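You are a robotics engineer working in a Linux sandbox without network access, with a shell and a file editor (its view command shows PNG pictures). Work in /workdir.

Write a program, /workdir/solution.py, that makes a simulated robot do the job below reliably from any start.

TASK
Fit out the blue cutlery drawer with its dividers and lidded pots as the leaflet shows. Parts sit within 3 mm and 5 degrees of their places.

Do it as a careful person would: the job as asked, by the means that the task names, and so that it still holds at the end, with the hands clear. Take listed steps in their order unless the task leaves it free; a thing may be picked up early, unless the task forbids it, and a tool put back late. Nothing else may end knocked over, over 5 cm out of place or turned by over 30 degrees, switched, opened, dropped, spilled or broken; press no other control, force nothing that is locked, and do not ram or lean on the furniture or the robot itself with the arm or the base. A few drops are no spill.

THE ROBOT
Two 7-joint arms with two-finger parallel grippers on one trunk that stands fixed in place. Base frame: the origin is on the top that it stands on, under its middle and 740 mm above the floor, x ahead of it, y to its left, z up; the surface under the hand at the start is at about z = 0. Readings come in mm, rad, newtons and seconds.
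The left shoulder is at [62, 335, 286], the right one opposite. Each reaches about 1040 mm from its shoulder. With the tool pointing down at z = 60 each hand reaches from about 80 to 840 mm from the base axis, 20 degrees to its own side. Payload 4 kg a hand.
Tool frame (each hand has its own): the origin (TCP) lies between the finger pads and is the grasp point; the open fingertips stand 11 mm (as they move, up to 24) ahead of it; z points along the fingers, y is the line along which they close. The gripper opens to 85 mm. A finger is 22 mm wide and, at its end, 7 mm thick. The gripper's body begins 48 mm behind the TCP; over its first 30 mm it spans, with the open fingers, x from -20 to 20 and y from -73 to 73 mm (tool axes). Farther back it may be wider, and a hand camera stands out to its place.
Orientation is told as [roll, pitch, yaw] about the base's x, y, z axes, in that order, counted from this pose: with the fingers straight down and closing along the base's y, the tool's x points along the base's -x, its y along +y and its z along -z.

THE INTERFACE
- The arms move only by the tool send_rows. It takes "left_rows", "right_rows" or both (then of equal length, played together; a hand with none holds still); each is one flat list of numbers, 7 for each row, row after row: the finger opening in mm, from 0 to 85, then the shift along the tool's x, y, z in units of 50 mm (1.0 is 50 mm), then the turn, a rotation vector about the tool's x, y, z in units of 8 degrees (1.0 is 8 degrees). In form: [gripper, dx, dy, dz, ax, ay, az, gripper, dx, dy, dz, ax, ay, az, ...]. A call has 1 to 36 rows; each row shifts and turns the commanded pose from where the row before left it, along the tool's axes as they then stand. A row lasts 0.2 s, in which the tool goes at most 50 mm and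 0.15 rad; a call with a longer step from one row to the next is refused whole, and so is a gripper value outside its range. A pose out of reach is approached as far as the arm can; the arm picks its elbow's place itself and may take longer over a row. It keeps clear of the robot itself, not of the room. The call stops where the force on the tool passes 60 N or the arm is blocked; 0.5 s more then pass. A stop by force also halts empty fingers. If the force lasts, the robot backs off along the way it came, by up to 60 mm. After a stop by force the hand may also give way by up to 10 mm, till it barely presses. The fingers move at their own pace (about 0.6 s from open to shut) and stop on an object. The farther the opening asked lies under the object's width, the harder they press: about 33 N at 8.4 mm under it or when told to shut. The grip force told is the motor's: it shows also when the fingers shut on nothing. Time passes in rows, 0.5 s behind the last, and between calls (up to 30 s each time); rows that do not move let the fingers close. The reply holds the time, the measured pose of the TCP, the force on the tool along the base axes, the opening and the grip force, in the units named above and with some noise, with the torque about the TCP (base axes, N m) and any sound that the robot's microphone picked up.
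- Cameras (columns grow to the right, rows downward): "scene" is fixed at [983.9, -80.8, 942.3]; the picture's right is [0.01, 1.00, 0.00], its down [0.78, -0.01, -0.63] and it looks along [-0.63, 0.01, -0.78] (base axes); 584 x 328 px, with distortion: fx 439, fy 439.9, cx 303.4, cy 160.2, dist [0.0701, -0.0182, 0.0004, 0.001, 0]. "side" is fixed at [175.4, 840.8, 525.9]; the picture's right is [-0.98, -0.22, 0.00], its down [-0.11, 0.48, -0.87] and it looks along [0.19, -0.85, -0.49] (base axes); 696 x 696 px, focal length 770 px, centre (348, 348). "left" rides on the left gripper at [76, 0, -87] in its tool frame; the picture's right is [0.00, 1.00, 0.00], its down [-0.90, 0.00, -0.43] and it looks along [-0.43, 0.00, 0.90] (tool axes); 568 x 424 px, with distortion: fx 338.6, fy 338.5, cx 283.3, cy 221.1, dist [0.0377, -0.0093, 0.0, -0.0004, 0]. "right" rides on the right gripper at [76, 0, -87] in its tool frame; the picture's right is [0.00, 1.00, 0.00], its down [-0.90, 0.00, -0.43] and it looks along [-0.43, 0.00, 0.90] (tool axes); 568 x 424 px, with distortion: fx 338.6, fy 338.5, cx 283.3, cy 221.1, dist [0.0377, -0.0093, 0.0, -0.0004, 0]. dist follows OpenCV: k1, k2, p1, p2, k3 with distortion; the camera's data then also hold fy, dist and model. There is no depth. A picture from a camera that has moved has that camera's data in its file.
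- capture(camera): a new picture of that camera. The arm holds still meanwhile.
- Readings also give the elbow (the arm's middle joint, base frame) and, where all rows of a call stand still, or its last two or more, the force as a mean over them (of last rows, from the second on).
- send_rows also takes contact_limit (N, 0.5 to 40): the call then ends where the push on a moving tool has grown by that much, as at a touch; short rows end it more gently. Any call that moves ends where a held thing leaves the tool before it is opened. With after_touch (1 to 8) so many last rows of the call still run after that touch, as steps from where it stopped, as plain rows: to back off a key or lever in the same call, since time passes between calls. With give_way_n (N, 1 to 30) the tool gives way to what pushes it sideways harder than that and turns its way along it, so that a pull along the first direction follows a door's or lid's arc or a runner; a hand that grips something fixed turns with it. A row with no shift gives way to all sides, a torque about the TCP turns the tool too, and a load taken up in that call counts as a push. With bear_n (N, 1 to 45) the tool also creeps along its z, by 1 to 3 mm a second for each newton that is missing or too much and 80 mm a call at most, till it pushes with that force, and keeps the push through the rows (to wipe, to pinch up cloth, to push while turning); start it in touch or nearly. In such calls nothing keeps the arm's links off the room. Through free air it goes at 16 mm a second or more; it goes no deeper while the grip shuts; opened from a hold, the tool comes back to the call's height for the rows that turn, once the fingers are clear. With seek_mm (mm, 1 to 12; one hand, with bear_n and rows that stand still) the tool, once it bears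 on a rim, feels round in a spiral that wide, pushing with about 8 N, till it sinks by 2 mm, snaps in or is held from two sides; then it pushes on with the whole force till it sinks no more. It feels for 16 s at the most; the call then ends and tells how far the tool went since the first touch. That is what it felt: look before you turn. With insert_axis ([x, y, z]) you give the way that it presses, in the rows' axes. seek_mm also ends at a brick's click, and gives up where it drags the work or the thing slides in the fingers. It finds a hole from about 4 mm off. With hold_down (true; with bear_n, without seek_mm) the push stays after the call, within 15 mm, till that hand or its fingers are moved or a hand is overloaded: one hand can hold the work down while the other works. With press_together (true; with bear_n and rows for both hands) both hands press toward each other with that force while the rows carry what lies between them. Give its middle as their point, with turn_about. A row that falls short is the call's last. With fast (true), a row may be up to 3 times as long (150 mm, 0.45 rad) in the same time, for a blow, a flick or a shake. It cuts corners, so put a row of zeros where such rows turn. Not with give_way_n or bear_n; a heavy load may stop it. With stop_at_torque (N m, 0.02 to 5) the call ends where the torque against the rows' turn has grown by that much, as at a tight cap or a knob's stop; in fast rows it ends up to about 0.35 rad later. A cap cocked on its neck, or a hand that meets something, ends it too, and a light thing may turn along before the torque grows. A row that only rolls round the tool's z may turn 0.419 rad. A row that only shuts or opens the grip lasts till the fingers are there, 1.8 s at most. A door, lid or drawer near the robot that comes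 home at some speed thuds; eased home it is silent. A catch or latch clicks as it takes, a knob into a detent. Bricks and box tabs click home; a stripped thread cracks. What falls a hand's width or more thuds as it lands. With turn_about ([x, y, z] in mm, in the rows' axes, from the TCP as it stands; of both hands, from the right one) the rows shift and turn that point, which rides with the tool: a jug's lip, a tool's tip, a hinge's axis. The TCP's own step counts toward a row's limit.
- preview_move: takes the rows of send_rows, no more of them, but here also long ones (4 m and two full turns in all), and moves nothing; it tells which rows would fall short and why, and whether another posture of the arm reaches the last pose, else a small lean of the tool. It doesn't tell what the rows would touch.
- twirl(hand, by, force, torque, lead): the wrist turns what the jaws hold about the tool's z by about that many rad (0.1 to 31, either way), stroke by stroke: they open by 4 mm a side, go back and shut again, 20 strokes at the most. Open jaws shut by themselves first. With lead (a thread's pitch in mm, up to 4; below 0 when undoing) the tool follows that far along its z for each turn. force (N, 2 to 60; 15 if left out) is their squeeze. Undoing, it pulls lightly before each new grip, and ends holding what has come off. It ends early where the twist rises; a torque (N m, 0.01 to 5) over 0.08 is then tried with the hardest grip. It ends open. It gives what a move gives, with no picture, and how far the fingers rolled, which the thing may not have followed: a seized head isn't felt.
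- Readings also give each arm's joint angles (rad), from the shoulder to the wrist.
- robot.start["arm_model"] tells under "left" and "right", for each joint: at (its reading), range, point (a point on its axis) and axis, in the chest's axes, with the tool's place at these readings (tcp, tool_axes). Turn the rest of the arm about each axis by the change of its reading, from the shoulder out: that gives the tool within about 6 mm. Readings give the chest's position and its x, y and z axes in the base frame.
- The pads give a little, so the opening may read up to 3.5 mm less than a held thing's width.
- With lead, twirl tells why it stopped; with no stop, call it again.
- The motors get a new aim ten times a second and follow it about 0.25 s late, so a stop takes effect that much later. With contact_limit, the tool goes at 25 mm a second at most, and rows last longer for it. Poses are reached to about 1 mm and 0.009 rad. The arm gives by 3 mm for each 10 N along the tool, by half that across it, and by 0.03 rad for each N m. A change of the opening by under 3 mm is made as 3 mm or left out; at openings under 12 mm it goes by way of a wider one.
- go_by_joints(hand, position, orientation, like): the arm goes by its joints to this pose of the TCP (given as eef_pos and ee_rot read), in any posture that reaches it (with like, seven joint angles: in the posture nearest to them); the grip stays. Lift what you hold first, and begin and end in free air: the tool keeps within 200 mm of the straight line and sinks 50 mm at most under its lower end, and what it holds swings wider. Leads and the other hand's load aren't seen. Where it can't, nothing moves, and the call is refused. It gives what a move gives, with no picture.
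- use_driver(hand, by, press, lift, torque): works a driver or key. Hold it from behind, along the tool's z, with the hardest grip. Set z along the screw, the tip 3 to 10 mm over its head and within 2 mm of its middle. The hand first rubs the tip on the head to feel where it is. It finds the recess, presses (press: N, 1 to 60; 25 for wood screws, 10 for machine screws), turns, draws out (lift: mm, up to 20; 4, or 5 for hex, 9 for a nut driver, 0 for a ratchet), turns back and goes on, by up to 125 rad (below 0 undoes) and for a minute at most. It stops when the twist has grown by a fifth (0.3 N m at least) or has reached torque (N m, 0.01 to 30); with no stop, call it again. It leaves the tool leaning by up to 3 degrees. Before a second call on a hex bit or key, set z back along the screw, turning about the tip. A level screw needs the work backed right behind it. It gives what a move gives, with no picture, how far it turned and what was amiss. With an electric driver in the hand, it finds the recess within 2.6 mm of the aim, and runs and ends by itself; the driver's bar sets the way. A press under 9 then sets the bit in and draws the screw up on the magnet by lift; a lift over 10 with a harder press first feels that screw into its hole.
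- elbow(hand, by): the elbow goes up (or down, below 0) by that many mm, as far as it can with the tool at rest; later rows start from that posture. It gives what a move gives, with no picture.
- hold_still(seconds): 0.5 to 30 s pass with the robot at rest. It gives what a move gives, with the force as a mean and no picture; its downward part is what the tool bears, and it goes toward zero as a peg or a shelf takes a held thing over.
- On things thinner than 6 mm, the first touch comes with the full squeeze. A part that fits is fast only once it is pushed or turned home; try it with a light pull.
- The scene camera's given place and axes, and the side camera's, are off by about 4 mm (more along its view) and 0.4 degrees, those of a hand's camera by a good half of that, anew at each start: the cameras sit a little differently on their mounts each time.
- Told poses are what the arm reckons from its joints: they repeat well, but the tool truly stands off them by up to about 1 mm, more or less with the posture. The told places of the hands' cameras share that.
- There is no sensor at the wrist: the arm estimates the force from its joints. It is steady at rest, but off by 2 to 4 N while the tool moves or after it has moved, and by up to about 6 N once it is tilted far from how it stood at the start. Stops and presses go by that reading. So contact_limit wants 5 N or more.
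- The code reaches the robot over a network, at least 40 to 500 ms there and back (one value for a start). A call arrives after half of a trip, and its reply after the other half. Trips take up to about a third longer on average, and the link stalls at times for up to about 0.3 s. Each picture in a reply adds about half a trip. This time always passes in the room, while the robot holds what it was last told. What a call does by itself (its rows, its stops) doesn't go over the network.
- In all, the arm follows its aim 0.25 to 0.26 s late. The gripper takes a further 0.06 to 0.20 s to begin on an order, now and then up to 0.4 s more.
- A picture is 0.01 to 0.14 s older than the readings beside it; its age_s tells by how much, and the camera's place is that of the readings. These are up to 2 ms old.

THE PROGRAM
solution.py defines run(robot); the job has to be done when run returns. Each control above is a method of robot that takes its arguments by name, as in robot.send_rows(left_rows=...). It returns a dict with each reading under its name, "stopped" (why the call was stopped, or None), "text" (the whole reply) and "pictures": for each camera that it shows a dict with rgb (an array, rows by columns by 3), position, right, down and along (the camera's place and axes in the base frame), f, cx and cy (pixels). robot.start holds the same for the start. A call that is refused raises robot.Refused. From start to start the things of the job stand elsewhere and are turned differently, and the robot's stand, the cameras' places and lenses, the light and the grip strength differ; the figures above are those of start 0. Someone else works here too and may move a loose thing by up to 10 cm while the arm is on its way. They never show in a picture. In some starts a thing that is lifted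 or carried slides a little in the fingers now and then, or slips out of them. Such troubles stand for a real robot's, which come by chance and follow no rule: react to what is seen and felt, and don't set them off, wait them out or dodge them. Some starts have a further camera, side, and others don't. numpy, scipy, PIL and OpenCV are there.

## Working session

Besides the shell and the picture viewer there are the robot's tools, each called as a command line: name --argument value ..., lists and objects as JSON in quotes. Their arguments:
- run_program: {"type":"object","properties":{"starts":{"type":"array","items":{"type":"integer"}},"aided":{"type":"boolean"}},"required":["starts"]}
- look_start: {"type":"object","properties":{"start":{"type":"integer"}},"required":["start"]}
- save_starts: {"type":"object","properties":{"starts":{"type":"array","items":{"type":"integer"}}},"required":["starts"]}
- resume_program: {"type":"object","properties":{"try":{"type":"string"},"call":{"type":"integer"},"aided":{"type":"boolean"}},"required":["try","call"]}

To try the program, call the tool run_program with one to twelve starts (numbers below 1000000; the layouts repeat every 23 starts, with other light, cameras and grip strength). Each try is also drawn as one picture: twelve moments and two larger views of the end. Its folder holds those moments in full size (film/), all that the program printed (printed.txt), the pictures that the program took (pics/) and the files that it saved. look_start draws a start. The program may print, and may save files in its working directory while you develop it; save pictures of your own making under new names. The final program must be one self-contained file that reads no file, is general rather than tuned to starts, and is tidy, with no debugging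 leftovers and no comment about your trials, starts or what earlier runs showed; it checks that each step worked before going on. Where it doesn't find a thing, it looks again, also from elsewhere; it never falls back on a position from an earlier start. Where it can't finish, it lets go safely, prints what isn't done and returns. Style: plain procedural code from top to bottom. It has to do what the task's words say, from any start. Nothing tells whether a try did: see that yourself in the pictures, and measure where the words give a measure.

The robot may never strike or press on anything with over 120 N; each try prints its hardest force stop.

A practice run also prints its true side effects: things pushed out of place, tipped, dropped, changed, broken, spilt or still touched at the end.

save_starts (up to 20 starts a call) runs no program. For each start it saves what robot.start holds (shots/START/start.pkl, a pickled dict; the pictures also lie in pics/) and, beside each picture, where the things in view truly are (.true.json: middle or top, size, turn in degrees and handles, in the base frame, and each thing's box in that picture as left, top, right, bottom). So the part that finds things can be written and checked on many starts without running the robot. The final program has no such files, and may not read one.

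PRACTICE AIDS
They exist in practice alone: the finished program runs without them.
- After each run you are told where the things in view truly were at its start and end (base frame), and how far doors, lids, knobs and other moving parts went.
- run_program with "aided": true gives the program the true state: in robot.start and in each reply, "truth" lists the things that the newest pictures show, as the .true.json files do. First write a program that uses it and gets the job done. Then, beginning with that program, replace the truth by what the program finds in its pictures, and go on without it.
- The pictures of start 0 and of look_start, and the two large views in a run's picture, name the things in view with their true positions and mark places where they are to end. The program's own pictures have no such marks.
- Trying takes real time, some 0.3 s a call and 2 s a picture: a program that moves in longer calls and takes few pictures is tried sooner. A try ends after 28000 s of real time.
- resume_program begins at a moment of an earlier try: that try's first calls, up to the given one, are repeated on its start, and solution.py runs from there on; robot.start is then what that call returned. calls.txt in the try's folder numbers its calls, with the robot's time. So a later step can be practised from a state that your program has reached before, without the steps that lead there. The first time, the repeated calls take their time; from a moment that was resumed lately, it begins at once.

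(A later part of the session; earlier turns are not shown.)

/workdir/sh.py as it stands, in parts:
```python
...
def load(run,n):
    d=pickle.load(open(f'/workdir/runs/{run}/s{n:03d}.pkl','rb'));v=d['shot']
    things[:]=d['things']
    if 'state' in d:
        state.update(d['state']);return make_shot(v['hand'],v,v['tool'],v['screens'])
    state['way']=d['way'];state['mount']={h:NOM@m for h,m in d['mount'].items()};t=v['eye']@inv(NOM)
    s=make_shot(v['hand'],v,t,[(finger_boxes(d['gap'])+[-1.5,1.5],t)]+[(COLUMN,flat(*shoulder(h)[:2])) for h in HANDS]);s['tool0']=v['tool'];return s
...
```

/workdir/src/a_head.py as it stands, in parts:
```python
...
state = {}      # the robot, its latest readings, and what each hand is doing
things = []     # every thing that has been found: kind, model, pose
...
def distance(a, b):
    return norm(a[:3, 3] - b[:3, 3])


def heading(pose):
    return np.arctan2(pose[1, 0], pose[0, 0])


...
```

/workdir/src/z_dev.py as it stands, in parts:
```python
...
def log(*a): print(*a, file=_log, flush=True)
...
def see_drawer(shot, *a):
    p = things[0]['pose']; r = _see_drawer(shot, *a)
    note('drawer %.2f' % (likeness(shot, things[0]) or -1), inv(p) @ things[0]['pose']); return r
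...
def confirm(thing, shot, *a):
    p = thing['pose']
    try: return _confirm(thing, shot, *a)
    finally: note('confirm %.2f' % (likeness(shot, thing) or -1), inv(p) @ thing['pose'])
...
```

```bash
cd /workdir; cat src/f_plan.py src/g_look.py src/k_hand.py
```

```text
# ------------------------------------------------------------------ choosing a grip

def upward(pose):
    """The way up that lies along the finger pads of a tool in this pose."""
    up = UP - pose[2, 1] * pose[:3, 1]
    return up / max(norm(up), 1e-6)


def grip_on(kind, turn, lean, higher):
    """The tool's pose in a part's frame, when it holds the part from above."""
    grip = tool_pose(0, 0, 0, turn, lean)
    along, slant = grip[:3, 2], np.radians(lean)
    middle = KINDS[kind]['tips'] + higher + 11 * abs(np.sin(slant)) + 7 * np.cos(slant)
    grip[:3, 3] = (0, 0, middle) - (tip_ahead(KINDS[kind]['width']) - 7) * along
    return grip


def taking_pose(way):
    return way['thing']['pose'] @ way['grip'] @ flat(0, 0, way.get('twist', 0))


@functools.cache
def hand_points(*gaps):
    return np.vstack([points_in(finger_boxes(gap), 7) for gap in gaps] + [points_in(hand_boxes(0)[8:], 15)])


def room_by_posts(points):
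    """The least distance from these points to the trunk or an arm's column."""
    posts = [shoulder(hand) for hand in HANDS] + [state['chest'][:3, 3]]
    return min(norm((points - post)[:, :2], axis=1).min() - 50 for post in posts)


def room_around(points, but):
    """The least distance from these points to the robot's posts or a known thing, up to 30 mm."""
    least = min(30, room_by_posts(points))
    for thing in things:
        boxes, local = MODELS[thing['kind']]['boxes'], apply(inv(thing['pose']), points)
        if thing is not but and least > -10:
            least = away_from(boxes, local[inside(bounds(boxes) + [-abs(least), abs(least)], local)]).min(initial=least)
    return least


def clearance(pose, way, but):
    """How much room a hand has where it takes or leaves a part, and on its way there."""
    points = apply(pose, hand_points(way['opening'], way['width']))
    least = points[:, 2].min() + 1.5
    points = points[points[:, 2] < max(140, least)]
    for back, every in ((0, 11), (0, 1), (15, 1), (35, 1)):
        if least > 0:
            least = min(least, room_around(points[::every] + back * upward(pose), but))
    return least


def near_leaflet(pose):
    """How far the hand reaches into the space beyond the drawer's front, where the leaflet leans."""
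    x, y, z = apply(inv(things[0]['pose']) @ pose, [(0, 0, 20), (105, 0, -70), (0, -75, -50), (0, 75, -50)]).T
    return max(0, np.minimum(x - 190 - np.minimum(z, 280) / 1.4, 370 - np.abs(y)).max())


def within_reach(hand, pose, height=TRAVEL_HEIGHT):
    """Whether the arm can go straight up from the pose, clear of the trunk and the other arm."""
    line = np.linspace(shoulder(hand), wrist(pose), 25)[:, :2]
    other = shoulder(HANDS[hand == 'left'])[:2]
    x, y = line[-1]
    return (norm(line - state['chest'][:2, 3], axis=1).min() > 85 and norm(line - other, axis=1).min() > 190
            and (x > 40 or x > -200 and y * np.sign(other[1]) < -100)
            and posture(hand, pose) is not None and posture(hand, aloft(pose, height)) is not None)


def awkwardness(hand, pose):
    """A cost for poses near the limits of the arm or near the leaflet, and for those that failed before."""
    low, high = wrist(pose) - shoulder(hand), wrist(aloft(pose)) - shoulder(hand)
    if norm(low) < 252 or norm(high) > 715:
        return np.inf
    roll = abs((heading(pose) - np.arctan2(low[1], low[0]) + np.pi) % (2 * np.pi) - np.pi)
    failures = sum(distance(pose, other) < 25 and norm(turn_between(pose, other)) < .3 for other in state['failed'])
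    return .3 * max(0, 265 - norm(low)) + .2 * max(0, norm(high) - 670) + 1.5 * roll ** 2 + .2 * near_leaflet(pose) + 20 * failures


def choose_way(parts, place):
    """The best way to take one of these standing parts to a place, or None."""
    kind, ways = parts[0]['kind'], []
    turns = {'lid': np.arange(22.5, 360, 45), 'pot': range(0, 360, 90)}.get(kind, (0, 180))   # the knob holds best on its eight flats
    leans = range(-20, 21, 5) if 'divider' in kind else range(-36, 25, 4)
    heights = (0, 6, 12) if 'divider' in kind else (0,)
    for thing, hand, turn, lean, higher in itertools.product(parts, HANDS, turns, leans, heights):
        grip = grip_on(kind, turn, lean, higher)
        cost = abs(lean) + 2.5 * higher + awkwardness(hand, thing['pose'] @ grip) + distance(thing['pose'], place) / 100
        if cost < np.inf:
            ways += [dict(thing=thing, hand=hand, grip=grip, width=KINDS[kind]['width'], opening=KINDS[kind]['opening'],
                          goal=goal, cost=cost + awkwardness(hand, goal @ grip)) for goal in same_poses(thing, place)]
    best, best_cost = None, np.inf
    for way in sorted(ways, key=lambda way: way['cost']):
        start, end = way['thing']['pose'] @ way['grip'], way['goal'] @ way['grip']
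        if way['cost'] >= best_cost:
            break
        if within_reach(way['hand'], start) and within_reach(way['hand'], end):
            room = clearance(start, way, way['thing'])
            cost = way['cost'] + 2 * max(0, 12 - room)
            if room > 3 and cost < best_cost and clearance(end, way, way['thing']) > 1.5:
                best, best_cost = way, cost
    return best


# ------------------------------------------------------------------ looking round

def find_drawer():
    for view in ((340, -20, 380, 0, 15), (300, 60, 400, -20, 20), (340, -120, 380, -45, 10)):
        shot, found = look_from('left', tool_pose(*view)), []
        for pose, quarter in itertools.product(outline_spots([shot], 'drawer', (180, 520, -250, 200), 2), range(4)):
            drawer = dict(kind='drawer', pose=pose @ flat(0, 0, quarter * np.pi / 2), home=True)
            drawer['pose'] = fit([shot], drawer, (8, 8, 8, .01, .01, .05), capture=8)[0]
            found.append((likeness(shot, drawer) or 0, drawer))
        value, drawer = max(found, key=lambda pair: pair[0], default=(0, None))
        if value > .75:
            drawer['pose'] = flat(*drawer['pose'][:2, 3], heading(drawer['pose']))
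            things.insert(0, drawer)
            return
    raise Trouble('the drawer is not in sight')


def follow_drawer(before):
    """Move what is in the drawer as the drawer has been moved from this pose."""
    for thing in things[1:]:
        if thing['home']:
            thing['pose'] = things[0]['pose'] @ inv(before) @ thing['pose']


def calibrate(hand):
    """Look at the drawer from all round, to measure it and to learn how the hand's camera sits on its mount."""
    drawer, before, side = things[0], things[0]['pose'], np.sign(shoulder(hand)[1])
    x, y = before[:2, 3]
    jaws(hand, 85)
    views = [(0, 0, 300, -90, 0), (-60, -60, 220, -140, 10), (60, -60, 220, -45, 10), (60, 60, 220, 45, 10),
             (70, 70, 110, 90, 0), (-70, 70, 110, 0, 0), (-70, 70, 370, 0, 0)]
    shots = [look_from(hand, tool_pose(x + dx, y + dy * side, z, turn * side, lean)) for dx, dy, z, turn, lean in views]
    drawer['pose'], correction = fit(shots, drawer, (10, 10, 0, 0, 0, .03), capture=9,
                                     mount_spread=(3, 3, 5, .007, .007, .007))
    state['mount'][hand] = state['mount'][hand] @ correction
    follow_drawer(before)
    if overall_likeness(shots, drawer) < .7:
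        raise Stuck('the drawer could not be measured')


def survey(hand):
    """Look for the parts on this hand's side of the drawer."""
    if hand == 'left':
        shots = [look_from(hand, tool_pose(*view)) for view in ((340, 330, 330, 0, 12), (340, 300, 300, -90, 5))]
        search(shots, LONG_KINDS, (150, 500, 150, 550))
    else:
        shots = [look_from(hand, tool_pose(*view)) for view in
                 ((200, -140, 380, 55, 0), (470, -330, 380, 0, 15), (420, -520, 380, 0, 15), (270, -470, 380, -35, 0))]
        for kind in ('pot', 'short divider', 'lid'):
            search(shots, [kind], (-60, 680, -680, -150))
    for thing in list(things):
        if 'divider' in thing['kind'] and ('short' in thing['kind']) == (hand == 'right'):
            things.append(dict(kind='short stand' if hand == 'right' else 'long stand', pose=thing['pose'], home=False))


def views_of(point, reach, count):
    """Pictures of a point from so far off, and from directions as different as one hand can manage."""
    best, best_spread = None, -np.inf
    for hand in HANDS:
        ways = []
        for turn, lean in itertools.product(range(0, 360, 30), (-10, 2, 14, 26, 38)):
            pose = tool_pose(0, 0, 0, turn, lean)
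            sight = pose[:3, :3] @ (-.23, 0, .97)
            pose[:3, 3] = point - reach * sight - pose[:3, :3] @ state['mount'][hand][:3, 3]
            pose = raised(pose, max(0, 150 - pose[2, 3]), -sight)
            cost = awkwardness(hand, pose) / 400
            if (cost < np.inf and near_leaflet(pose) == 0 and within_reach(hand, pose)
                    and room_around(apply(pose, hand_points(85)), None) > 25):
                ways.append((pose, sight, cost))
        chosen, spread = [], 0
        while ways and len(chosen) < count:
            merits = [min([norm(sight - other) for _, other, _ in chosen], default=1) - cost for _, sight, cost in ways]
            spread += max(merits)
            chosen.append(ways.pop(np.argmax(merits)))
        if spread > best_spread:
            best, best_spread = (hand, chosen), spread
    (hand, chosen), shots = best, []
    jaws(hand, 85)
    for pose, _, _ in sorted(chosen, key=lambda way: posture(hand, way[0])[6]):
        with contextlib.suppress(Trouble):
            shots.append(look_from(hand, pose))
    return shots


# ------------------------------------------------------------------ taking a part and putting it in
# A way tells which thing is held by which hand, with which grip (the tool's pose in the
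# thing's frame), how wide the thing is there and how far the jaws open for it.

def confirm(thing, shot, spread, starts=()):
    """Measure a part anew from near by, and make sure that it still is there."""
    refit([shot], thing, starts, spread)
    value = likeness(shot, thing)
    if value is not None and value < .35 and not state['ways']:
        raise Trouble('the %s is not where it was' % thing['kind'])


def see_drawer(shot, spread):
    """Measure the drawer anew, whose place is unsure by about so many mm, and tell how well it is seen."""
    before = things[0]['pose']
    starts = [before @ frame(spread * side) for side in RING[::3] if spread > 2]
    value = refit([shot], things[0], starts, (spread, spread, 0, 0, 0, spread / 400), 2)
    follow_drawer(before)
    return value


def look_over(hand, pose):
    """Measure the drawer from over the place where the hand is to work, or else from all round."""
    if see_drawer(look_from(hand, raised(pose, 150)), 2.5) < .5:
        calibrate(hand)
        see_drawer(look_from(hand, raised(pose, 150)), 2.5)


def holds(way):
    return abs(gap(way['hand']) - way['width']) < 4


def see_held(way, shot, longest_slide):
    """Measure how the part sits in the fingers and how far it has slid down in them, and tell how well it is seen."""
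    thing, pose = way['thing'], shot['tool']
    if not holds(way):
        raise Trouble('the %s has slipped out of the fingers' % thing['kind'])
    up, across = upward(pose), pose[:3, 1]
    pivot = frame(pose[:3, 3], np.array([np.cross(across, up), across, up]).T)
    along, turn = {'lid': (1, .04), 'pot': (1, .003)}.get(thing['kind'], (0, .003))
    as_taken, found = raised(pose @ way['held'], way['slid'], up), []
    for slide in np.arange(0, longest_slide + 1, 3):
        thing['pose'] = raised(as_taken, -slide, up)
        thing['pose'] = fit([shot], thing, (along, 1, 1.5 * (slide > 0), 0, 0, turn), pivot, capture=2)[0]
        slid = (as_taken - thing['pose'])[:3, 3] @ up
        if slide == 0 or slid > 2:
            found.append(((likeness(shot, thing) or 0) - .06 * (slide > 0), slid, thing['pose']))
    value, way['slid'], thing['pose'] = max(found, key=lambda entry: entry[0])
    way['held'] = inv(pose) @ thing['pose']
    return value


def close_on(way, back, spread):
    """From where the hand looks at the part, go in against the direction back and grip it."""
    thing, hand = way['thing'], way['hand']
    confirm(thing, look(hand), spread)
    if glide(hand, raised(taking_pose(way), 60, back), 10):
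        raise Trouble('the hand was stopped on its way to the %s' % thing['kind'])
    settle(hand, raised(taking_pose(way), 50, back))
    if glide(hand, taking_pose(way), 3, contact_limit=10):
        state['failed'].append(taking_pose(way))
        raise Trouble('the fingers met something on their way to the %s' % thing['kind'])
    confirm(thing, look(hand), np.minimum(spread, (1.5, 1.5, 1.5, .01, .01, .01)))
    glide(hand, taking_pose(way))
    jaws(hand, 0)
    way.update(start=tool(hand), slid=0)
    state['ways'].append(way)
    if not holds(way):
        state['failed'].append(way['start'])
        raise Trouble('the fingers missed the %s' % thing['kind'])
    off = inv(tool(hand)) @ thing['pose'] @ way['grip']
    left_off = np.append(off[:3, 3], turn_between(np.eye(4), off)) * [1, 0, 1, 0, 1, 0]   # the jaws centre it
    way['held'] = nudge(left_off) @ inv(way['grip'])


def take(way, spread):
    thing, hand = way['thing'], way['hand']
    state['part'] = thing
    up = upward(taking_pose(way))
    travel(hand, raised(taking_pose(way), 100, up))
    jaws(hand, way['opening'])
    close_on(way, up, spread)


def lift(way, height):
    if shift(way['hand'], height * upward(tool(way['hand'])), 10) or not holds(way):
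        raise Trouble('the %s could not be lifted' % way['thing']['kind'])


def release(way, back):
    """Open the jaws and draw the hand back."""
    jaws(way['hand'], way['opening'] if holds(way) else state['opening'][way['hand']])
    state['ways'][:] = [other for other in state['ways'] if other is not way]
    if shift(way['hand'], back):
        raise Trouble('the hand was stopped as it drew back')


def lay_down(way, pose):
    """Lower what the hand holds onto the place that this pose of the tool gives it, and let go."""
    travel(way['hand'], raised(pose, 45))
    touched = shift(way['hand'], (0, 0, -58), 2, contact_limit=6) and holds(way)
    release(way, 110 * upward(pose))
    return touched


def press(thing, hand):
    """Press a part home with the fingertips, and tell whether its top then is where it should be."""
    opening, point = KINDS[thing['kind']]['press']
    jaws(hand, opening)
    axes = tool(hand)[:3, :3]
    lowest = axes @ (-np.clip(220 * axes[2, 0], -11, 11), 0, tip_ahead(opening))
    goal = frame(apply(thing['pose'], point) - lowest, axes)
    glide(hand, raised(goal, 55))
    for limit in (10, 22):
        glide(hand, raised(goal, -10), 2, contact_limit=limit)
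        too_high = tool(hand)[2, 3] - goal[2, 3]
        note('press', inv(goal) @ tool(hand))
        if too_high < 1.5:
            break
    glide(hand, raised(goal, 100))
    return -2.5 < too_high < 2


def make_sure(thing, hand, step, place, felt_home):
    """With the hand over a part's place in the drawer, check by touch and by sight that the part is home."""
    kind, drawer = thing['kind'], things[0]
    thing['pose'] = drawer['pose'] @ place
    if not felt_home:
        step['pressed'] = True
        if not press(thing, hand):
            raise Trouble('the %s is not down in its place' % kind)
    thing['home'], shot = step, look(hand)
    see_drawer(shot, 1)
    confirm(thing, shot, (1, 1, 0, 0, 0, .015) if kind in ('pot', 'lid') else (.1, .1, 0, 0, 0, 0))
    note('final', inv(drawer['pose'] @ place) @ thing['pose'])
    state['part'] = None


def put_in(way, step):
    """Take a standing part, carry it low to its place in the drawer and let it down there."""
    thing, hand, drawer = way['thing'], way['hand'], things[0]
    kind, place = thing['kind'], inv(drawer['pose']) @ way['goal']
    depth, grip_depth = step['rim'] - place[2, 3], KINDS[kind]['press'][1][2] - KINDS[kind]['tips']

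    def over(height):
        return raised(drawer['pose'] @ place, height) @ inv(way['held'])

    def left_to_go():
        return tool(hand)[2, 3] - over(0)[2, 3]

    look_over(hand, way['goal'] @ way['grip'])
    take(way, ON_TABLE)
    see_held(way, look(hand), 0)
    lift(way, CARRY_HEIGHT)
    carry(hand, over(CARRY_HEIGHT - place[2, 3]))
    if see_held(way, look(hand), grip_depth) < .4:
        state['failed'].append(way['start'])
        raise Trouble('the %s sits askew in the fingers' % kind)
    glide(hand, over(depth + 15), 5, contact_limit=8)
    shot = look(hand)
    see_held(way, shot, grip_depth)
    see_drawer(shot, .5)
    settle(hand, over(depth + 7))
    note('aim', inv(drawer['pose'] @ place) @ tool(hand) @ way['held'])
    if not shift(hand, (0, 0, -12), 1, contact_limit=5):
        shift(hand, (0, 0, -left_to_go() - way['slid'] - 4), 2, contact_limit=10)
    note('down', inv(drawer['pose'] @ place) @ tool(hand) @ way['held'])
    if holds(way) and left_to_go() > 2.5:
        send(hand, [[0] * 7] * 2, bear_n=15, seek_mm=3, insert_axis=(-UP @ tool(hand)[:3, :3]).tolist())
        note('sought', inv(drawer['pose'] @ place) @ tool(hand) @ way['held'])
    if holds(way) and left_to_go() > 20:
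        raise Trouble('the %s does not go in' % kind)
    felt_home = holds(way) and abs(left_to_go()) < 2 and way['slid'] < 1
    release(way, 110 * UP)
    step['pressed'] = False
    make_sure(thing, hand, step, place, felt_home)
```

```bash
cd /workdir; cat src/m_rescue.py src/r_run.py
```

```text
# ------------------------------------------------------------------ standing a fallen part up again

def loose_parts():
    return [thing for thing in things if 'width' in KINDS[thing['kind']] and not thing['home']]


def stands(thing):
    return thing['pose'][2, 2] > .998 and abs(thing['pose'][2, 3]) < 3


def centre_of(thing):
    return apply(thing['pose'], middle_of(thing['kind']))


def room_between(thing, other):
    points = apply(inv(other['pose']) @ thing['pose'], MODELS[thing['kind']]['points'])
    return away_from(MODELS[other['kind']]['boxes'], points).min()


def forget(thing, near):
    """Give up a part's place as unknown."""
    things[:] = [other for other in things if other is not thing]
    state['lost'].append((thing['kind'], near))


def check_others(shots, but):
    """Forget the loose parts and lids that the pictures show to be gone from their places."""
    for thing in [other for other in things if other['home'] and other['kind'] == 'lid'] + loose_parts():
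        if thing is not but and sum(likeness(shot, thing) is not None for shot in shots) > 1:
            known = thing['pose']
            thing['pose'] = fit(shots, thing, (2, 2, 1, .01, .01, .03))[0]
            gone, thing['pose'] = overall_likeness(shots, thing) < .5, known
            if gone:
                forget(thing, centre_of(thing))


def levelled(thing, shots):
    """The part as standing on the table, if the pictures bear that out as well as the pose it has."""
    if thing['pose'][2, 2] > .985 and abs(thing['pose'][2, 3]) < 4:
        level = dict(thing, pose=flat(*thing['pose'][:2, 3], heading(thing['pose'])))
        level['pose'] = fit(shots, level, ON_TABLE)[0]
        if overall_likeness(shots, level) > overall_likeness(shots, thing) - .06:
            return level
    return thing


def locate(kind, near):
    """Look for a part, first round the point where it was last, then over the whole table."""
    spots = [np.array([x, y, 25.]) for x in (200, 430) for y in (-540, -300, -50, 200, 430)]
    long = kind in LONG_KINDS
    for spot in [near] + sorted(spots, key=lambda spot: norm(spot - near)):
        far = views_of(spot, 400, 4)
        maps = [strange_edges(shot, kind) for shot in far]
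        thing = best_fit(far, maps, kind, [twin for pose in hunt(maps, kind, spot, 240) for twin in look_alikes(kind, pose)])
        note('far %.2f' % (overall_likeness(far, thing) if thing else -1), thing and thing['pose'])
        if thing is None or overall_likeness(far, thing) < .45:
            continue
        close = views_of(centre_of(thing), 290 if long else 210, 4)
        maps = [strange_edges(shot, kind) for shot in close]
        poses = [thing['pose']] + hunt(maps, kind, centre_of(thing), 160 if long else 70)
        thing = best_fit(close + far, maps, kind, [twin for pose in poses for twin in look_alikes(kind, pose)])
        note('close %.2f room %.1f' % (overall_likeness(close, thing), room_of(thing)), thing['pose'])
        if overall_likeness(close, thing) > .4 and overall_likeness(close + far, thing) > .55 and -4.5 < room_of(thing) < 7:
            thing = levelled(thing, close)
            things.append(thing)
            check_others(far, thing)
            return
    raise Stuck('a %s is nowhere in sight' % kind)


@functools.cache
def pinches(kind):
    """Grips from all sides that close on two opposite faces, each with a cost for how insecure it is."""
    solid, middle, ways = points_in(MODELS[kind]['boxes'], 2), middle_of(kind), []
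    for k, side, angle in itertools.product(range(3), (1, -1), np.radians(range(0, 360, 15))):
        across = side * np.eye(3)[k]
        along = np.cos(angle) * np.eye(3)[k - 1] + np.sin(angle) * np.eye(3)[k - 2]
        axes = np.array([np.cross(across, along), across, along]).T
        local = (solid - middle) @ axes
        step = 20 if np.ptp(local[:, 0]) > 100 else 10
        for station in step * np.arange(-6, 7):
            strip = local[np.abs(local[:, 0] - station) < 11]
            for bite in (7, 10, 14, 20, 28) if len(strip) else ():
                tips = strip[:, 2].min() + bite
                between = strip[strip[:, 2] < tips]
                faces = between[:, 1].min(), between[:, 1].max()
                cells = [{*map(tuple, between[np.abs(between[:, 1] - face) < .3][:, ::2] // 3)} for face in faces]
                touched, width = 3 * np.array(list(cells[0] & cells[1])), faces[1] - faces[0]
                if len(touched) < 9 or not 4 < width < 70:
                    continue
                tcp = np.array([station, np.mean(faces), tips - tip_ahead(width)])
                if away_from(np.delete(hand_boxes(width), (0, 1, 4, 5), 0), local[::23] - tcp).min() > 2:
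                    cost = 100 / len(touched) + norm(touched.mean(0)) / 12 + 6 * abs(np.sin(2 * angle))
                    ways.append(dict(grip=frame(middle + axes @ tcp, axes), width=width, cost=cost))
    return sorted(ways, key=lambda way: way['cost'])


def ways_to_pick(thing):
    """The ways in which a hand can get at a part as it lies, best first.

    Where there is little room, the jaws may come twisted against the part, and turn it as they shut.
    """
    ways, found = [], []
    for pinch, twist, hand in itertools.product(pinches(thing['kind']), (0, -.1, .1, -.2, .2), HANDS):
        way = dict(pinch, thing=thing, hand=hand, twist=twist)
        pose = taking_pose(way)
        if pose[2, 2] < -.6 and abs(pose[2, 1]) < .75 and not (twist and thing['kind'] in LONG_KINDS):
            ways.append(dict(way, cost=way['cost'] + 25 * (1 + pose[2, 2]) + 50 * abs(twist) + awkwardness(hand, pose)))
    for way in sorted(ways, key=lambda way: way['cost']):
        pose = taking_pose(way)
        if len(found) >= 40 or way['cost'] > (found[0]['cost'] + 15 if found else 100):
            break
        for spare in (7, 12, 20):
            way = dict(way, opening=min(85, way['width'] + spare + 25 * abs(way['twist'])))
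            room = clearance(pose, way, thing)
            if room < .7 or not within_reach(way['hand'], pose):
                break
            found.append(dict(way, cost=way['cost'] + 60 / spare + 2 * max(0, 4 - room)))
    return sorted(found, key=lambda way: way['cost'])


def can_stand(way, slant):
    """Whether the hand is clear of the table, and leans no more than so far, when the part is upright."""
    grip = way['grip']
    return grip[2, 2] < -np.cos(slant) and apply(grip, hand_points(way['opening'], way['width']))[:, 2].min() > 4


def free_spot(way, place):
    """A pose on the bare table where the hand can stand the part, to take it from there to its place."""
    thing, hand, spots = way['thing'], way['hand'], []
    for x, y, turn in itertools.product(range(-90, 121, 30), (225, -225, -265, -305, -345, -385, -425), range(0, 360, 30)):
        spot = things[0]['pose'] @ flat(x, y, np.radians(turn))
        spots.append((awkwardness(hand, spot @ way['grip']) + distance(spot, place) / 100 + (turn % 90 > 0), spot))
    points, lying = points_in(MODELS[thing['kind']]['boxes'], 12), thing['pose']
    free = (spot for cost, spot in sorted(spots, key=lambda pair: pair[0])
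            if cost < np.inf and room_around(apply(spot, points), thing) > 25
            and within_reach(hand, spot @ way['grip'], TURNING_HEIGHT) and clearance(spot @ way['grip'], way, thing) > 5)
    for spot in itertools.islice(free, 0, 40, 5):
        thing['pose'] = spot
        onward, thing['pose'] = choose_way([thing], place), lying
        if onward:
            return spot
    return None


def meeting_place(giver, taker):
    """A pose in the air at which both hands can hold the part, each coming from its own side; or None."""
    a, b, side = giver['grip'][:3, 2], taker['grip'][:3, 2], np.sign(shoulder(giver['hand'])[1])
    apart = unit(a - b)
    onward = unit(a + b) if norm(a + b) > .1 else unit(np.cross(apart, giver['grip'][:3, 1]))
    between = (giver['grip'] + taker['grip'])[:3, 3] / 2
    points = points_in(MODELS[giver['thing']['kind']]['boxes'], 30)
    for tilt, x in itertools.product(np.radians((0, 25, -20, 50, 75, 100, -60)), (370, 420, 320)):
        inward, ahead = np.array([0, -side, 0]), np.array([np.sin(tilt), 0, -np.cos(tilt)])
        axes = np.array([inward, ahead, np.cross(inward, ahead)]).T @ np.array([apart, onward, np.cross(apart, onward)])
        pose = frame((x, 0, TURNING_HEIGHT) - axes @ between, axes)
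        if apply(pose, points)[:, 2].min() > 150 and all(
                posture(way['hand'], pose @ way['grip'] @ frame((0, 0, -back))) is not None
                for way in (giver, taker) for back in (0, 140)):
            return pose
    return None


def takeovers(giver):
    """The ways in which the other hand can take the part from this one, each with the pose where they meet."""
    points, barred = apply(giver['grip'], hand_points(giver['opening'], giver['width'])[::2]), set()
    for pinch in pinches(giver['thing']['kind']):
        taker = dict(pinch, thing=giver['thing'], hand=HANDS[giver['hand'] == 'left'], opening=min(85, pinch['width'] + 22))
        bearing = taker['grip'][:3, :3].tobytes()
        if bearing in barred or giver['grip'][:3, 2] @ taker['grip'][:3, 2] > .3 or not can_stand(taker, .6):
            continue
        boxes = np.vstack([hand_boxes(taker['opening']), finger_boxes(taker['width'])]) + [-9, 9]
        if not inside(boxes, apply(inv(taker['grip']), points)).any():
            barred.add(bearing)
            meeting = meeting_place(giver, taker)
            if meeting is not None:
                yield taker, meeting


def plan_rescue(thing, place):
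    """How to stand a part on the table: the way to pick it up, the way in which the other hand
    takes it over (or None), the pose in which that happens, and the spot."""
    def plans():
        givers = ways_to_pick(thing)
        yield from [(giver, None, None) for giver in givers if can_stand(giver, .65)][:3]
        for giver in givers:
            for taker, meeting in itertools.islice(takeovers(giver), 2):
                yield giver, taker, meeting

    for giver, taker, meeting in itertools.islice(plans(), 10):
        spot = free_spot(taker or giver, place)
        if spot is not None:
            return giver, taker, meeting, spot
    return None


def hand_over(giver, taker, meeting):
    thing, hand = giver['thing'], taker['hand']
    swing(giver['hand'], meeting @ inv(giver['held']))
    thing['pose'] = tool(giver['hand']) @ giver['held']
    pose = thing['pose'] @ taker['grip']
    state['parked'][hand] = False
    jaws(hand, taker['opening'])
    swing(hand, pose @ frame((0, 0, -130)))
    if shift(hand, 40 * pose[:3, 2]) or not holds(giver):
        raise Trouble('the %s was lost on its way to the other hand' % thing['kind'])
    pads = tool(giver['hand'])[:3, :3:2]
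    slid = [frame(pads @ by) @ thing['pose'] for by in itertools.product(range(-15, 16, 5), repeat=2)]
    refit([look(name) for name in HANDS], thing, slid, (2, 2, 2, .015, .015, .015))
    close_on(taker, -pose[:3, 2], (1.5, 1.5, 1.5, .005, .005, .005))
    release(giver, -130 * tool(giver['hand'])[:3, 2])
    park(giver['hand'])


def stand_up(thing, place):
    """Pick a part up as it lies and stand it on the bare table; tell whether there was a way to."""
    plan = plan_rescue(thing, place)
    if plan is None:
        return False
    way, taker, meeting, spot = plan
    take(way, (1.5, 1.5, 1.5, .015, .015, .015))
    lift(way, 60)
    rise(way['hand'], TURNING_HEIGHT)
    if taker:
        hand_over(way, taker, meeting)
        way = taker
    way['start'] = spot @ inv(way['held'])
    swing(way['hand'], aloft(way['start'], TURNING_HEIGHT))
    if not lay_down(way, way['start']):
        raise Trouble('the %s was not set down' % thing['kind'])
    thing['pose'] = spot
    confirm(thing, look(way['hand']), ON_TABLE, [spot @ flat(x, y) for x in range(-20, 21, 5) for y in (-6, 0, 6)])
    state['part'] = None
    return True


def drag(thing):
    """Draw a part that no grip can reach toward more room, under the shut fingertips; tell whether there was a way to."""
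    lying, kind = thing['pose'], thing['kind']
    points = apply(lying, points_in(MODELS[kind]['boxes'], 9))
    floor = min(0, room_of(thing)) - 1
    above = centre_of(thing) + 200 * UP
    top = above - UP * hits_on([(bounds(MODELS[kind]['boxes']), lying)], above, -UP[None])
    moves = []
    for angle in heading(things[0]['pose']) + np.arange(8) * np.pi / 4:
        for length in range(6, 61, 6):
            move = apply(flat(0, 0, angle), (length, 0, 0))
            if room_around(points + move + 2 * UP, thing) < floor:
                break
            rooms = [room_around(part + move + 30 * UP, thing) for part in np.array_split(points, 8)]
            moves.append((np.mean(rooms) - length / 50, move))
    for _, move in sorted(moves, key=lambda pair: -pair[0])[:6]:
        shut = dict(opening=0, width=0)
        poses = [(hand, tool_pose(*(top + tip_ahead(0) * UP), turn)) for hand in HANDS for turn in range(0, 360, 30)]
        for hand, pose in sorted(poses, key=lambda pair: awkwardness(*pair)):
            if all(within_reach(hand, end) and clearance(end, shut, thing) > 1.5 for end in (pose, frame(move) @ pose)):
                travel(hand, raised(pose, 100))
                jaws(hand, 0)
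                glide(hand, raised(pose, 20), 10, contact_limit=8)
                glide(hand, raised(pose, -15), 2, contact_limit=6)
                shift(hand, move, 3, bear_n=6)
                note('drag %s' % move, tool(hand))
                rise(hand, TRAVEL_HEIGHT)
                forget(thing, centre_of(thing) + move)
                return True
    return False


# ------------------------------------------------------------------ the job

def let_go():
    """Put back what a hand still holds, and draw the hands clear."""
    for way in state['ways'][::-1]:
        hand = way['hand']
        try:
            if len(state['ways']) > 1:
                release(way, -130 * tool(hand)[:3, 2])
            elif holds(way):
                lay_down(way, way['start'])
            else:
                release(way, 100 * upward(tool(hand)))
        except Trouble:
            if holds(way):
                shift(hand, (0, 0, -tool(hand)[2, 3]), 3, contact_limit=8)
                jaws(hand, way['opening'])
            state['ways'][:] = [other for other in state['ways'] if other is not way]


def recover():
    """After a mishap, let go, and give up the part's place as unknown."""
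    thing, hands = state['part'], [way['hand'] for way in state['ways']]
    let_go()
    if thing is not None:
        near = tool(hands[0])[:3, 3] if hands else centre_of(thing)
        forget(thing, np.append(near[:2], 25))
        state['part'] = None


def undone():
    return [step for step in state['steps'] if not any(thing['home'] is step for thing in things)]


def place_for(step):
    """The pose that a step asks for; a lid's is drawn halfway to where its pot truly stands."""
    place = things[0]['pose'] @ step['place']
    for thing in things:
        if step['kind'] == 'lid' and thing['kind'] == 'pot' and distance(at_height(thing['pose'], place[2, 3]), place) < 5:
            place[:2, 3] = (place + thing['pose'])[:2, 3] / 2
    return place


def press_in(thing, steps):
    """If a fallen part has landed all but in one of these places, press it home; tell whether it had."""
    for step in steps:
        place = place_for(step)
        pose = nearest_twin(thing, thing['pose'], place)
        if (step['kind'] == thing['kind'] and not step['pressed'] and distance(pose, place) < 8
                and norm((pose - place)[:2, 3]) < 4 and norm(turn_between(pose, place)) < .14):
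            thing['pose'] = place
            way = choose_way([thing], place)
            if way:
                state['part'] = thing
                look_over(way['hand'], place @ way['grip'])
                make_sure(thing, way['hand'], step, inv(things[0]['pose']) @ place_for(step), False)
                return True
            thing['pose'] = pose
    return False


def to_table(thing):
    return stand_up(thing, place_for(next(step for step in undone() if step['kind'] == thing['kind'])))


def rescue(thing, steps):
    """Get a part that can't be put in as it lies onto the bare table, or else make room for that."""
    others = [other for other in loose_parts() if other is not thing and room_between(thing, other) < 45]
    if not (press_in(thing, steps) or to_table(thing) or any(to_table(other) for other in others) or drag(thing)):
        state['part'] = thing
        state['failed'].append(thing['pose'])
        again = sum(distance(thing['pose'], pose) < 15 for pose in state['failed']) > 2
        raise (Stuck if again else Trouble)('no hand can get at a %s' % thing['kind'])


def work_on(steps):
    """Do the next thing that brings a part to the place of the first of these steps."""
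    kind = steps[0]['kind']
    fallen = [thing for thing in loose_parts() if not stands(thing)]
    parts = [thing for thing in loose_parts() if thing['kind'] == kind]
    if state['lost']:
        locate(*state['lost'][0])
        state['lost'].pop(0)
    elif not parts:
        locate(kind, apply(things[0]['pose'], (0, 330 if kind in LONG_KINDS else -330, 25)))
    elif not fallen and (way := choose_way(parts, place_for(steps[0]))):
        put_in(way, steps[0])
    else:
        rescue((fallen + parts)[0], steps)


def set_up(robot):
    start = robot.start
    things.clear()
    state.update(robot=robot, readings=start, arms=start['arm_model'], chest=frame(start['chest position']), mount={},
                 opening=dict.fromkeys(HANDS, 85), parked=dict.fromkeys(HANDS, False), ways=[], part=None, lost=[], failed=[])
    state['steps'] = [dict(kind=kind, place=flat(x, y, np.radians(turn), height), rim=rim, pressed=False)
                      for kind, places, height, rim in STEPS for x, y, turn in places]
    for hand in HANDS:
        picture = start['pictures'][hand]
        axes = Rotation.from_matrix(np.array([picture['right'], picture['down'], picture['along']]).T).as_matrix()
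        state['mount'][hand] = inv(tool(hand)) @ frame(picture['position'], axes)


def look_round():
    find_drawer()
    for hand in HANDS:
        calibrate(hand)
        survey(hand)


def fit_out():
    for _ in range(MOST_ROUNDS):
        try:
            if not undone():
                return
            work_on(undone())
        except Trouble as trouble:
            print('Beginning anew, as', trouble)
            recover()
    raise Stuck('too many steps had to be begun anew')


def run(robot):
    set_up(robot)
    try:
        look_round()
        fit_out()
    except (Trouble, Stuck, robot.Refused) as reason:
        print('Stopping, as', reason)
        let_go()
    for hand in HANDS:
        try:
            park(hand)
        except Trouble as trouble:
            print('The %s hand is not parked, as %s' % (hand, trouble))
    for step in undone():
        print('Not done: the %s at x = %.0f, y = %.0f in the drawer' % (step['kind'], *step['place'][:2, 3]))
    if not undone():
        print('The drawer is fitted out.')
```

```bash
cd /workdir; cat src/z_dev.py; cat ev.sh; cat t42.py
```

```text
# ---- development logging
import pickle, time, traceback
np.set_printoptions(precision=2, suppress=True, linewidth=200, legacy='1.25')
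_log = open('log.txt', 'w')
_n = [0]
def log(*a): print(*a, file=_log, flush=True)
def six(p): return '[%.2f %.2f %.2f | %.1f %.1f %.1f]' % (*p[:3, 3], *(1e3 * turn_between(np.eye(4), p)))
def note(name, p=None): log('  ##', name, six(p) if p is not None else '')
def _dump(name, **more):
    pickle.dump(dict(things=things, state={k: v for k, v in state.items() if k not in ('robot', 'readings')}, **more), open(name, 'wb'))
_call = call
def call(control, **a):
    _n[0] += 1
    h = a.get('hand') or ('left' if 'left_rows' in a else 'right')
    try: s = _call(control, **a)
    except Exception as e:
        _n[0] -= 1; log(_n[0], control, 'EXC', repr(e)[:300]); raise
    r = state['readings']
    opt = {k: v for k, v in a.items() if k not in ('hand', 'left_rows', 'right_rows', 'position', 'orientation', 'like', 'insert_axis')}
    extra = [l for l in r['text'].split('\n') if not l.startswith(('left_', 'right_', 'clock', 'chest', 'left h', 'right h'))]
    log(_n[0], r['clock'], h[0], control[:4], len(a.get(h + '_rows', [])) // 7, opt or '', r[h + '_eef_pos'], r[h + '_ee_rot'], 'F', r[h + '_force'], r[h + '_finger_gap'], ('STOP ' + s[:150]) if s else '', ' / '.join(e for e in extra if 'seek_mm' in a or 'sound' in e.lower() or 'hear' in e.lower())[:400])
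    return s
_look = look
def look(hand):
    _n[0] += 1
    s = _look(hand)
    log(_n[0], 'look', hand)
    _dump('s%03d.pkl' % _n[0], shot={k: v for k, v in s.items() if k not in ('image', 'warmth', 'walnut')})
    return s
_take = take
def take(way, spread):
    thing = way['thing']; g = thing['pose'] @ way['grip']
    log('==== take', thing['kind'], six(thing['pose']), way['hand'], 'tool', g[:3, 3], 'z', g[:3, 2], 'width %.0f' % way['width'], 'call', _n[0])
    return _take(way, spread)
_see_held = see_held
def see_held(way, shot, *a):
    r = _see_held(way, shot, *a)
    note('held %.2f slid %.1f' % (likeness(shot, way['thing']) or -1, way['slid']), way['grip'] @ way['held']); return r
_see_drawer = see_drawer
def see_drawer(shot, *a):
    p = things[0]['pose']; r = _see_drawer(shot, *a)
    note('drawer %.2f' % (likeness(shot, things[0]) or -1), inv(p) @ things[0]['pose']); return r
_confirm = confirm
def confirm(thing, shot, *a):
    p = thing['pose']
    try: return _confirm(thing, shot, *a)
    finally: note('confirm %.2f' % (likeness(shot, thing) or -1), inv(p) @ thing['pose'])
_ti = Trouble.__init__
def _init(self, *a): log('!!!! TROUBLE', *a, 'call', _n[0]); _ti(self, *a)
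Trouble.__init__ = _init
_locate = locate
def locate(kind, near):
    log('==== locate', kind, near, 'call', _n[0]); _dump('at%03d.pkl' % _n[0])
    return _locate(kind, near)
_plan = plan_rescue
def plan_rescue(thing, place):
    t0 = time.time(); _dump('at%03d.pkl' % _n[0]); r = _plan(thing, place)
    log('==== plan %.1fs' % (time.time() - t0), thing['kind'], 'call', _n[0], r and [w and (w['hand'], w['grip'][:3, 3], w['grip'][:3, 2], w['grip'][:3, 1], 'w %.0f o %.0f c %.1f' % (w['width'], w['opening'], w['cost'])) for w in r[:2]], r and r[2] is not None and six(r[2]), r and six(r[3]))
    return r

def truth_note(thing):
    N = {'pot': 'beech pot', 'lid': 'walnut lid'}
    T = [t for t in state.get('truth', []) if t['name'] == N.get(thing['kind'], thing['kind'])]
    if T:
        c = apply(thing['pose'], bounds(MODELS[thing['kind']]['boxes'])[0].mean(1))
        t = min(T, key=lambda t: norm(np.array(t['centre']) - c))
        log('  ## TRUE', {k: v for k, v in t.items() if k not in ('box',)}, 'mine', c, 'x', thing['pose'][:3, 0], 'up', thing['pose'][:3, 2])
def look2(hand):
    _n[0] += 1
    robot = state['robot']; cap = robot.capture
    class R:
        Refused = robot.Refused
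        def capture(self, **a):
            r = cap(**a); state['truth'] = r.get('truth', []); return r
    state['robot'] = R()
    try: s = _look(hand)
    finally: state['robot'] = robot
    log(_n[0], 'look', hand)
    _dump('s%03d.pkl' % _n[0], shot={k: v for k, v in s.items() if k not in ('image', 'warmth', 'walnut', 'brass')})
    return s
look = look2
_locate2 = locate
def locate(kind, near):
    _locate2(kind, near)
    truth_note([t for t in things if t['kind'] == kind][-1])
_note = note
def note(name, p=None):
    _note(name, p)
    if name == 'final': truth_note(state['part'])
_work_on = work_on
def work_on(steps):
    _dump('w%03d.pkl' % _n[0]); return _work_on(steps)
# injected drops
_inj = dict(count=None, done=[], rng=np.random.default_rng(int(time.time() * 1e3) % 2 ** 31))
_put_in = put_in
def put_in(way, step):
    _inj['rng'] = _inj['rng']
    rng = _inj['rng']
    if rng.random() < DROPS.get(step['kind'], 0) - sum(s is step for s in _inj['done']):
        n = int(max(distance(way['thing']['pose'], way['goal']) / 80, 1)) + 1
        _inj['count'] = int(rng.integers(0, n + 2))
    _inj['done'].append(step)
    try: return _put_in(way, step)
    finally: _inj['count'] = None
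_call2 = call
def call(control, **a):
    if _inj['count'] is not None and state['ways'] and holds(state['ways'][0]) and not state['parked'][state['ways'][0]['hand']]:
        way = state['ways'][0]; h = way['hand']
        if _inj['count'] == 0:
            _inj['count'] = None; share = _inj['rng'].uniform(.15, 1)
            if control == 'send_rows':
                a[h + '_rows'] = a[h + '_rows'][:7 * max(1, int(share * len(a[h + '_rows']) / 7))]
            else:
                a['position'] = (tool(h)[:3, 3] * (1 - share) + share * np.array(a['position'])).tolist()
            _call2(control, **a)
            log('#### INJECTED DROP', way['thing']['kind'], tool(h)[:3, 3])
            _call2('send_rows', **{h + '_rows': [min(85, way['width'] + 5.), 0, 0, 0, 0, 0, 0] * 3})
            _call2('send_rows', **{h + '_rows': [0, 0, 0, 0, 0, 0, 0]})
            return 'the thing left the tool'
        _inj['count'] -= 1
    return _call2(control, **a)
_run = run
def run(robot):
    global set_up, look_round
    if RESUMES and robot.start['clock'] > 5:
        RESUME, RESUME_N = RESUMES[min(RESUMES, key=lambda c: abs(c - robot.start['clock']))]
        def set_up(robot):
            import base64
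            d = pickle.loads(base64.b64decode(RESUME)); things[:] = d['things']; state.update(d['state'], robot=robot, readings=robot.start); _n[0] = RESUME_N
            for s in state['steps']: s.setdefault('pressed', False)
        def look_round(): pass
    try: _run(robot)
    except Exception as e:
        log(traceback.format_exc()); print('CRASH', repr(e), _n[0])
    log('END', len(undone()), 'undone')
#!/bin/bash
for d in "$@"; do echo "=== $d"; grep -E "INJ|====|!!!!|TRUE|## far|## close|## final|## press|## sought|END|Error|## drag" $d/log.txt | grep -v "send " | sed "s/array//g; s/'size': \[[^]]*\], //; s/'name': //; s/  */ /g" | cut -c1-${W:-250}; done
from sh import *
import re
R={}
for f in sorted(glob.glob('runs/%s*/log.txt'%sys.argv[1])):
    run=f.split('/')[1];T=open(f).read();out=[]
    for n in re.findall(r'(\d+) look \w+\n  ## drawer .*\n  ## confirm .*\n  ## final',T):
        s=load(run,int(n));th=state['part']
        if th['kind'] not in('pot','lid'): continue
        see_drawer(s,1);state['ways']=[];confirm(th,s,(1,1,0,0,0,.015))
        d=inv(things[0]['pose'])@th['pose'];e=(d-th['home']['place'])[:2,3];a=(np.degrees(heading(d))+45)%90-45
        out.append('%s%s %5.1f %5.1f %4.1f'%(th['kind'][0],s['hand'][0].upper(),*e,a));R.setdefault((th['kind'],th['home']['place'][1,3]),[]).append(e)
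    print(run[-4:],' | '.join(out))
for k,v in R.items(): print(k,np.mean(v,0),np.std(v,0),norm(v,axis=1).max())
```

```bash
cd /workdir; cat sh.py | head -40; cat > t42.py <<'EOF'
from sh import *
import re
R={}
for f in sorted(glob.glob('runs/%s*/log.txt'%sys.argv[1])):
    run=f.split('/')[1];T=open(f).read();out=[]
    for n in re.findall(r'(\d+) look \w+\n  ## drawer .*\n  ## confirm .*\n  ## final',T):
        s=load(run,int(n));th=state['part']
        if th['kind'] not in('pot','lid'): continue
        see_drawer(s,1);state['ways']=[];confirm(th,s,(1,1,0,0,0,.015))
        d=inv(things[0]['pose'])@th['pose']
        pl=min((st['place'] for st in state['steps'] if st['kind']==th['kind']),key=lambda p:distance(p,d))
        e=(d-pl)[:2,3];a=(np.degrees(heading(d))+45)%90-45
        t=inv(things[0]['pose'])@s['tool']
        et=(t[:3,:3].T@np.append(e,0))[:2]
        out.append('%s%s %5.1f %5.1f %4.1f (h%4.0f t %4.1f %4.1f)'%(th['kind'][0],s['hand'][0].upper(),*e,a,np.degrees(heading(t)),*et));R.setdefault((th['kind'],pl[1,3]),[]).append([*e,*et])
    print(run[-3:],'|'.join(out))
for k,v in R.items(): v=np.array(v);print(k,np.mean(v,0),np.std(v,0),norm(v[:,:2],axis=1).max())
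EOF
python t42.py 022
```

```text
import sys,pickle,time,glob
exec(''.join(open(f).read() for f in sorted(glob.glob('/workdir/src/[a-y]_*.py'))))
def note(*a): pass
_s=pickle.load(open('/workdir/shots/5/start.pkl','rb'));state.update(arms=_s['arm_model'],chest=frame(_s['chest position']),failed=[],lost=[],ways=[])
np.set_printoptions(precision=2,suppress=True,linewidth=200,legacy='1.25')
def six(p): return '[%.2f %.2f %.2f | %.1f %.1f %.1f]' % (*p[:3, 3], *(1e3 * turn_between(np.eye(4), p)))
NOM=frame((76,0,-87),np.array([[0,1,0],[-.9,0,-.436],[-.436,0,.9]]).T);NOM[:3,:3]=Rotation.from_matrix(NOM[:3,:3]).as_matrix()
def load(run,n):
    d=pickle.load(open(f'/workdir/runs/{run}/s{n:03d}.pkl','rb'));v=d['shot']
    things[:]=d['things']
    if 'state' in d:
        state.update(d['state']);return make_shot(v['hand'],v,v['tool'],v['screens'])
    state['way']=d['way'];state['mount']={h:NOM@m for h,m in d['mount'].items()};t=v['eye']@inv(NOM)
    s=make_shot(v['hand'],v,t,[(finger_boxes(d['gap'])+[-1.5,1.5],t)]+[(COLUMN,flat(*shoulder(h)[:2])) for h in HANDS]);s['tool0']=v['tool'];return s
def draw(s,ts=(),k=1.,label=''):
    im=cv2.resize(s['rgb'][:,:,::-1].copy(),None,fx=k,fy=k,interpolation=cv2.INTER_CUBIC)
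    for t in ts:
        view=inv(camera(s))@t['pose'];n,_,o,b=edges_in_sight(s,t,view)
        for q,oo in zip(pixels(s,apply(view,MODELS[t['kind']]['points'][n])),o): cv2.circle(im,tuple(np.rint((q+.5)*k*8-4).astype(int)),8,(0,255,0) if oo else (255,0,255),-1,cv2.LINE_AA,3)
    cv2.putText(im,str(label),(5,20),0,.6,(0,255,255),2);return im
def sheet(ims,cols=3,name='a'):
    ims=list(ims)+[ims[0]*0]*(-len(ims)%cols)
    cv2.imwrite(f'/workdir/pics/{name}.png',np.vstack([np.hstack(ims[i:i+cols]) for i in range(0,len(ims),cols)]))
def at(run,name):
    d=pickle.load(open(f'/workdir/runs/{run}/{name}.pkl','rb'));things[:]=d['things'];state.update(d['state']);return d
if __name__=='__main__':
    run=sys.argv[1];ov='-o' in sys.argv
    sheet([draw(load(run,int(n)),things if ov else (),1,n) for n in sys.argv[2:] if n[0]!='-'])
100 pR  -0.3   1.2  0.2 (h  90 t  1.2 -0.3)|pR   0.2   0.8  0.4 (h  90 t  0.8  0.2)|lR   0.0   1.7 -0.3 (h  67 t  1.6 -0.7)|lR   1.5  -0.7 -0.0 (h  45 t  0.5  1.5)
101 pR   0.2   1.3  0.2 (h  90 t  1.3  0.2)|pR   0.2   0.5  0.2 (h  90 t  0.5  0.2)|lR   0.3   1.5  0.4 (h  45 t  1.3 -0.8)|lR   1.3   0.9  0.9 (h  23 t  1.6 -0.3)
102 pR   0.5   1.6 -0.4 (h  89 t  1.6  0.5)|pR   0.0   0.2  0.5 (h  90 t  0.2  0.0)|lR   0.1   1.8 -0.7 (h  67 t  1.7 -0.6)|lL  -0.4   0.4  0.1 (h -90 t -0.4  0.4)
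103 pR  -0.3  -0.1  0.3 (h  90 t -0.1 -0.3)|pR  -0.0   1.2  0.1 (h  90 t  1.2 -0.0)|lR  -0.3   1.0 -0.5 (h  67 t  0.8 -0.7)|lR   1.0   1.9  0.0 (h  45 t  1.8 -0.7)
104 pR  -0.0   1.4  0.1 (h  90 t  1.4 -0.0)|pR  -0.3   1.2 -0.1 (h  90 t  1.1 -0.3)|lR   0.5   2.4  0.1 (h  90 t  2.4  0.5)|lR   0.5   1.0 -0.4 (h  89 t  1.0  0.5)
105 pR   0.4   1.3 -0.1 (h  90 t  1.3  0.4)|pR   0.8  -0.3  0.4 (h  90 t -0.3  0.8)|lR   0.9   2.0 -0.1 (h  46 t  2.0 -0.7)|lR   1.5   0.2  0.1 (h  45 t  1.2  0.9)
106 pR  -0.1   1.3  0.3 (h  90 t  1.3 -0.1)|pL   0.3  -1.0 -0.1 (h -90 t  1.0 -0.3)|lR   0.7   1.8  0.0 (h  45 t  1.8 -0.8)|lR   1.0   0.1  0.0 (h  45 t  0.8  0.6)
107 pR  -0.5  -1.0 -0.1 (h  89 t -1.0 -0.5)|pR   0.4  -0.5  0.2 (h  90 t -0.5  0.4)|lR  -0.2   0.3  0.1 (h  91 t  0.3 -0.2)|lR   1.4   0.2  0.4 (h  45 t  1.1  0.8)
108 pR  -0.2   0.8  0.4 (h  90 t  0.8 -0.2)|pR   0.8   0.5 -0.1 (h  90 t  0.5  0.8)|lR   0.7   1.3  0.5 (h  68 t  1.5  0.2)|lR   1.0   1.5  0.3 (h  68 t  1.8  0.4)
109 pL   0.4   0.8 -0.1 (h -90 t -0.7 -0.4)|pR   0.2   0.3  0.3 (h  90 t  0.3  0.2)|lR   1.1   1.3  0.2 (h  23 t  1.5 -0.7)|lL   1.3  -0.6  0.1 (h -22 t  1.4  0.0)
110 pL  -0.1   0.0 -0.2 (h -90 t -0.0  0.1)|pR   0.1   0.7 -0.2 (h  90 t  0.7  0.1)|lR  -0.2   0.3 -0.2 (h  67 t  0.2 -0.3)|lR   1.1   1.1 -0.0 (h  45 t  1.5  0.1)
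111 pR   0.1  -1.2 -0.2 (h  90 t -1.2  0.1)|pR  -0.0   0.2  0.2 (h  90 t  0.2 -0.0)|lR   1.8  -0.1 -0.0 (h  45 t  1.2  1.4)|lL   0.9  -0.0 -0.2 (h-113 t -0.3 -0.8)
('pot', -34.5) [ 0.01  0.61  0.48 -0.03] [0.3  0.92 1.   0.3 ] 1.6973608806859162
('pot', -103.5) [0.23 0.32 0.5  0.18] [0.31 0.64 0.5  0.34] 1.2401961745303944
('lid', -34.5) [ 0.45  1.28  1.37 -0.3 ] [0.6  0.72 0.62 0.63] 2.400907888182351
('lid', -103.5) [1.   0.5  0.99 0.29] [0.51 0.75 0.7  0.65] 2.115843365636843
```

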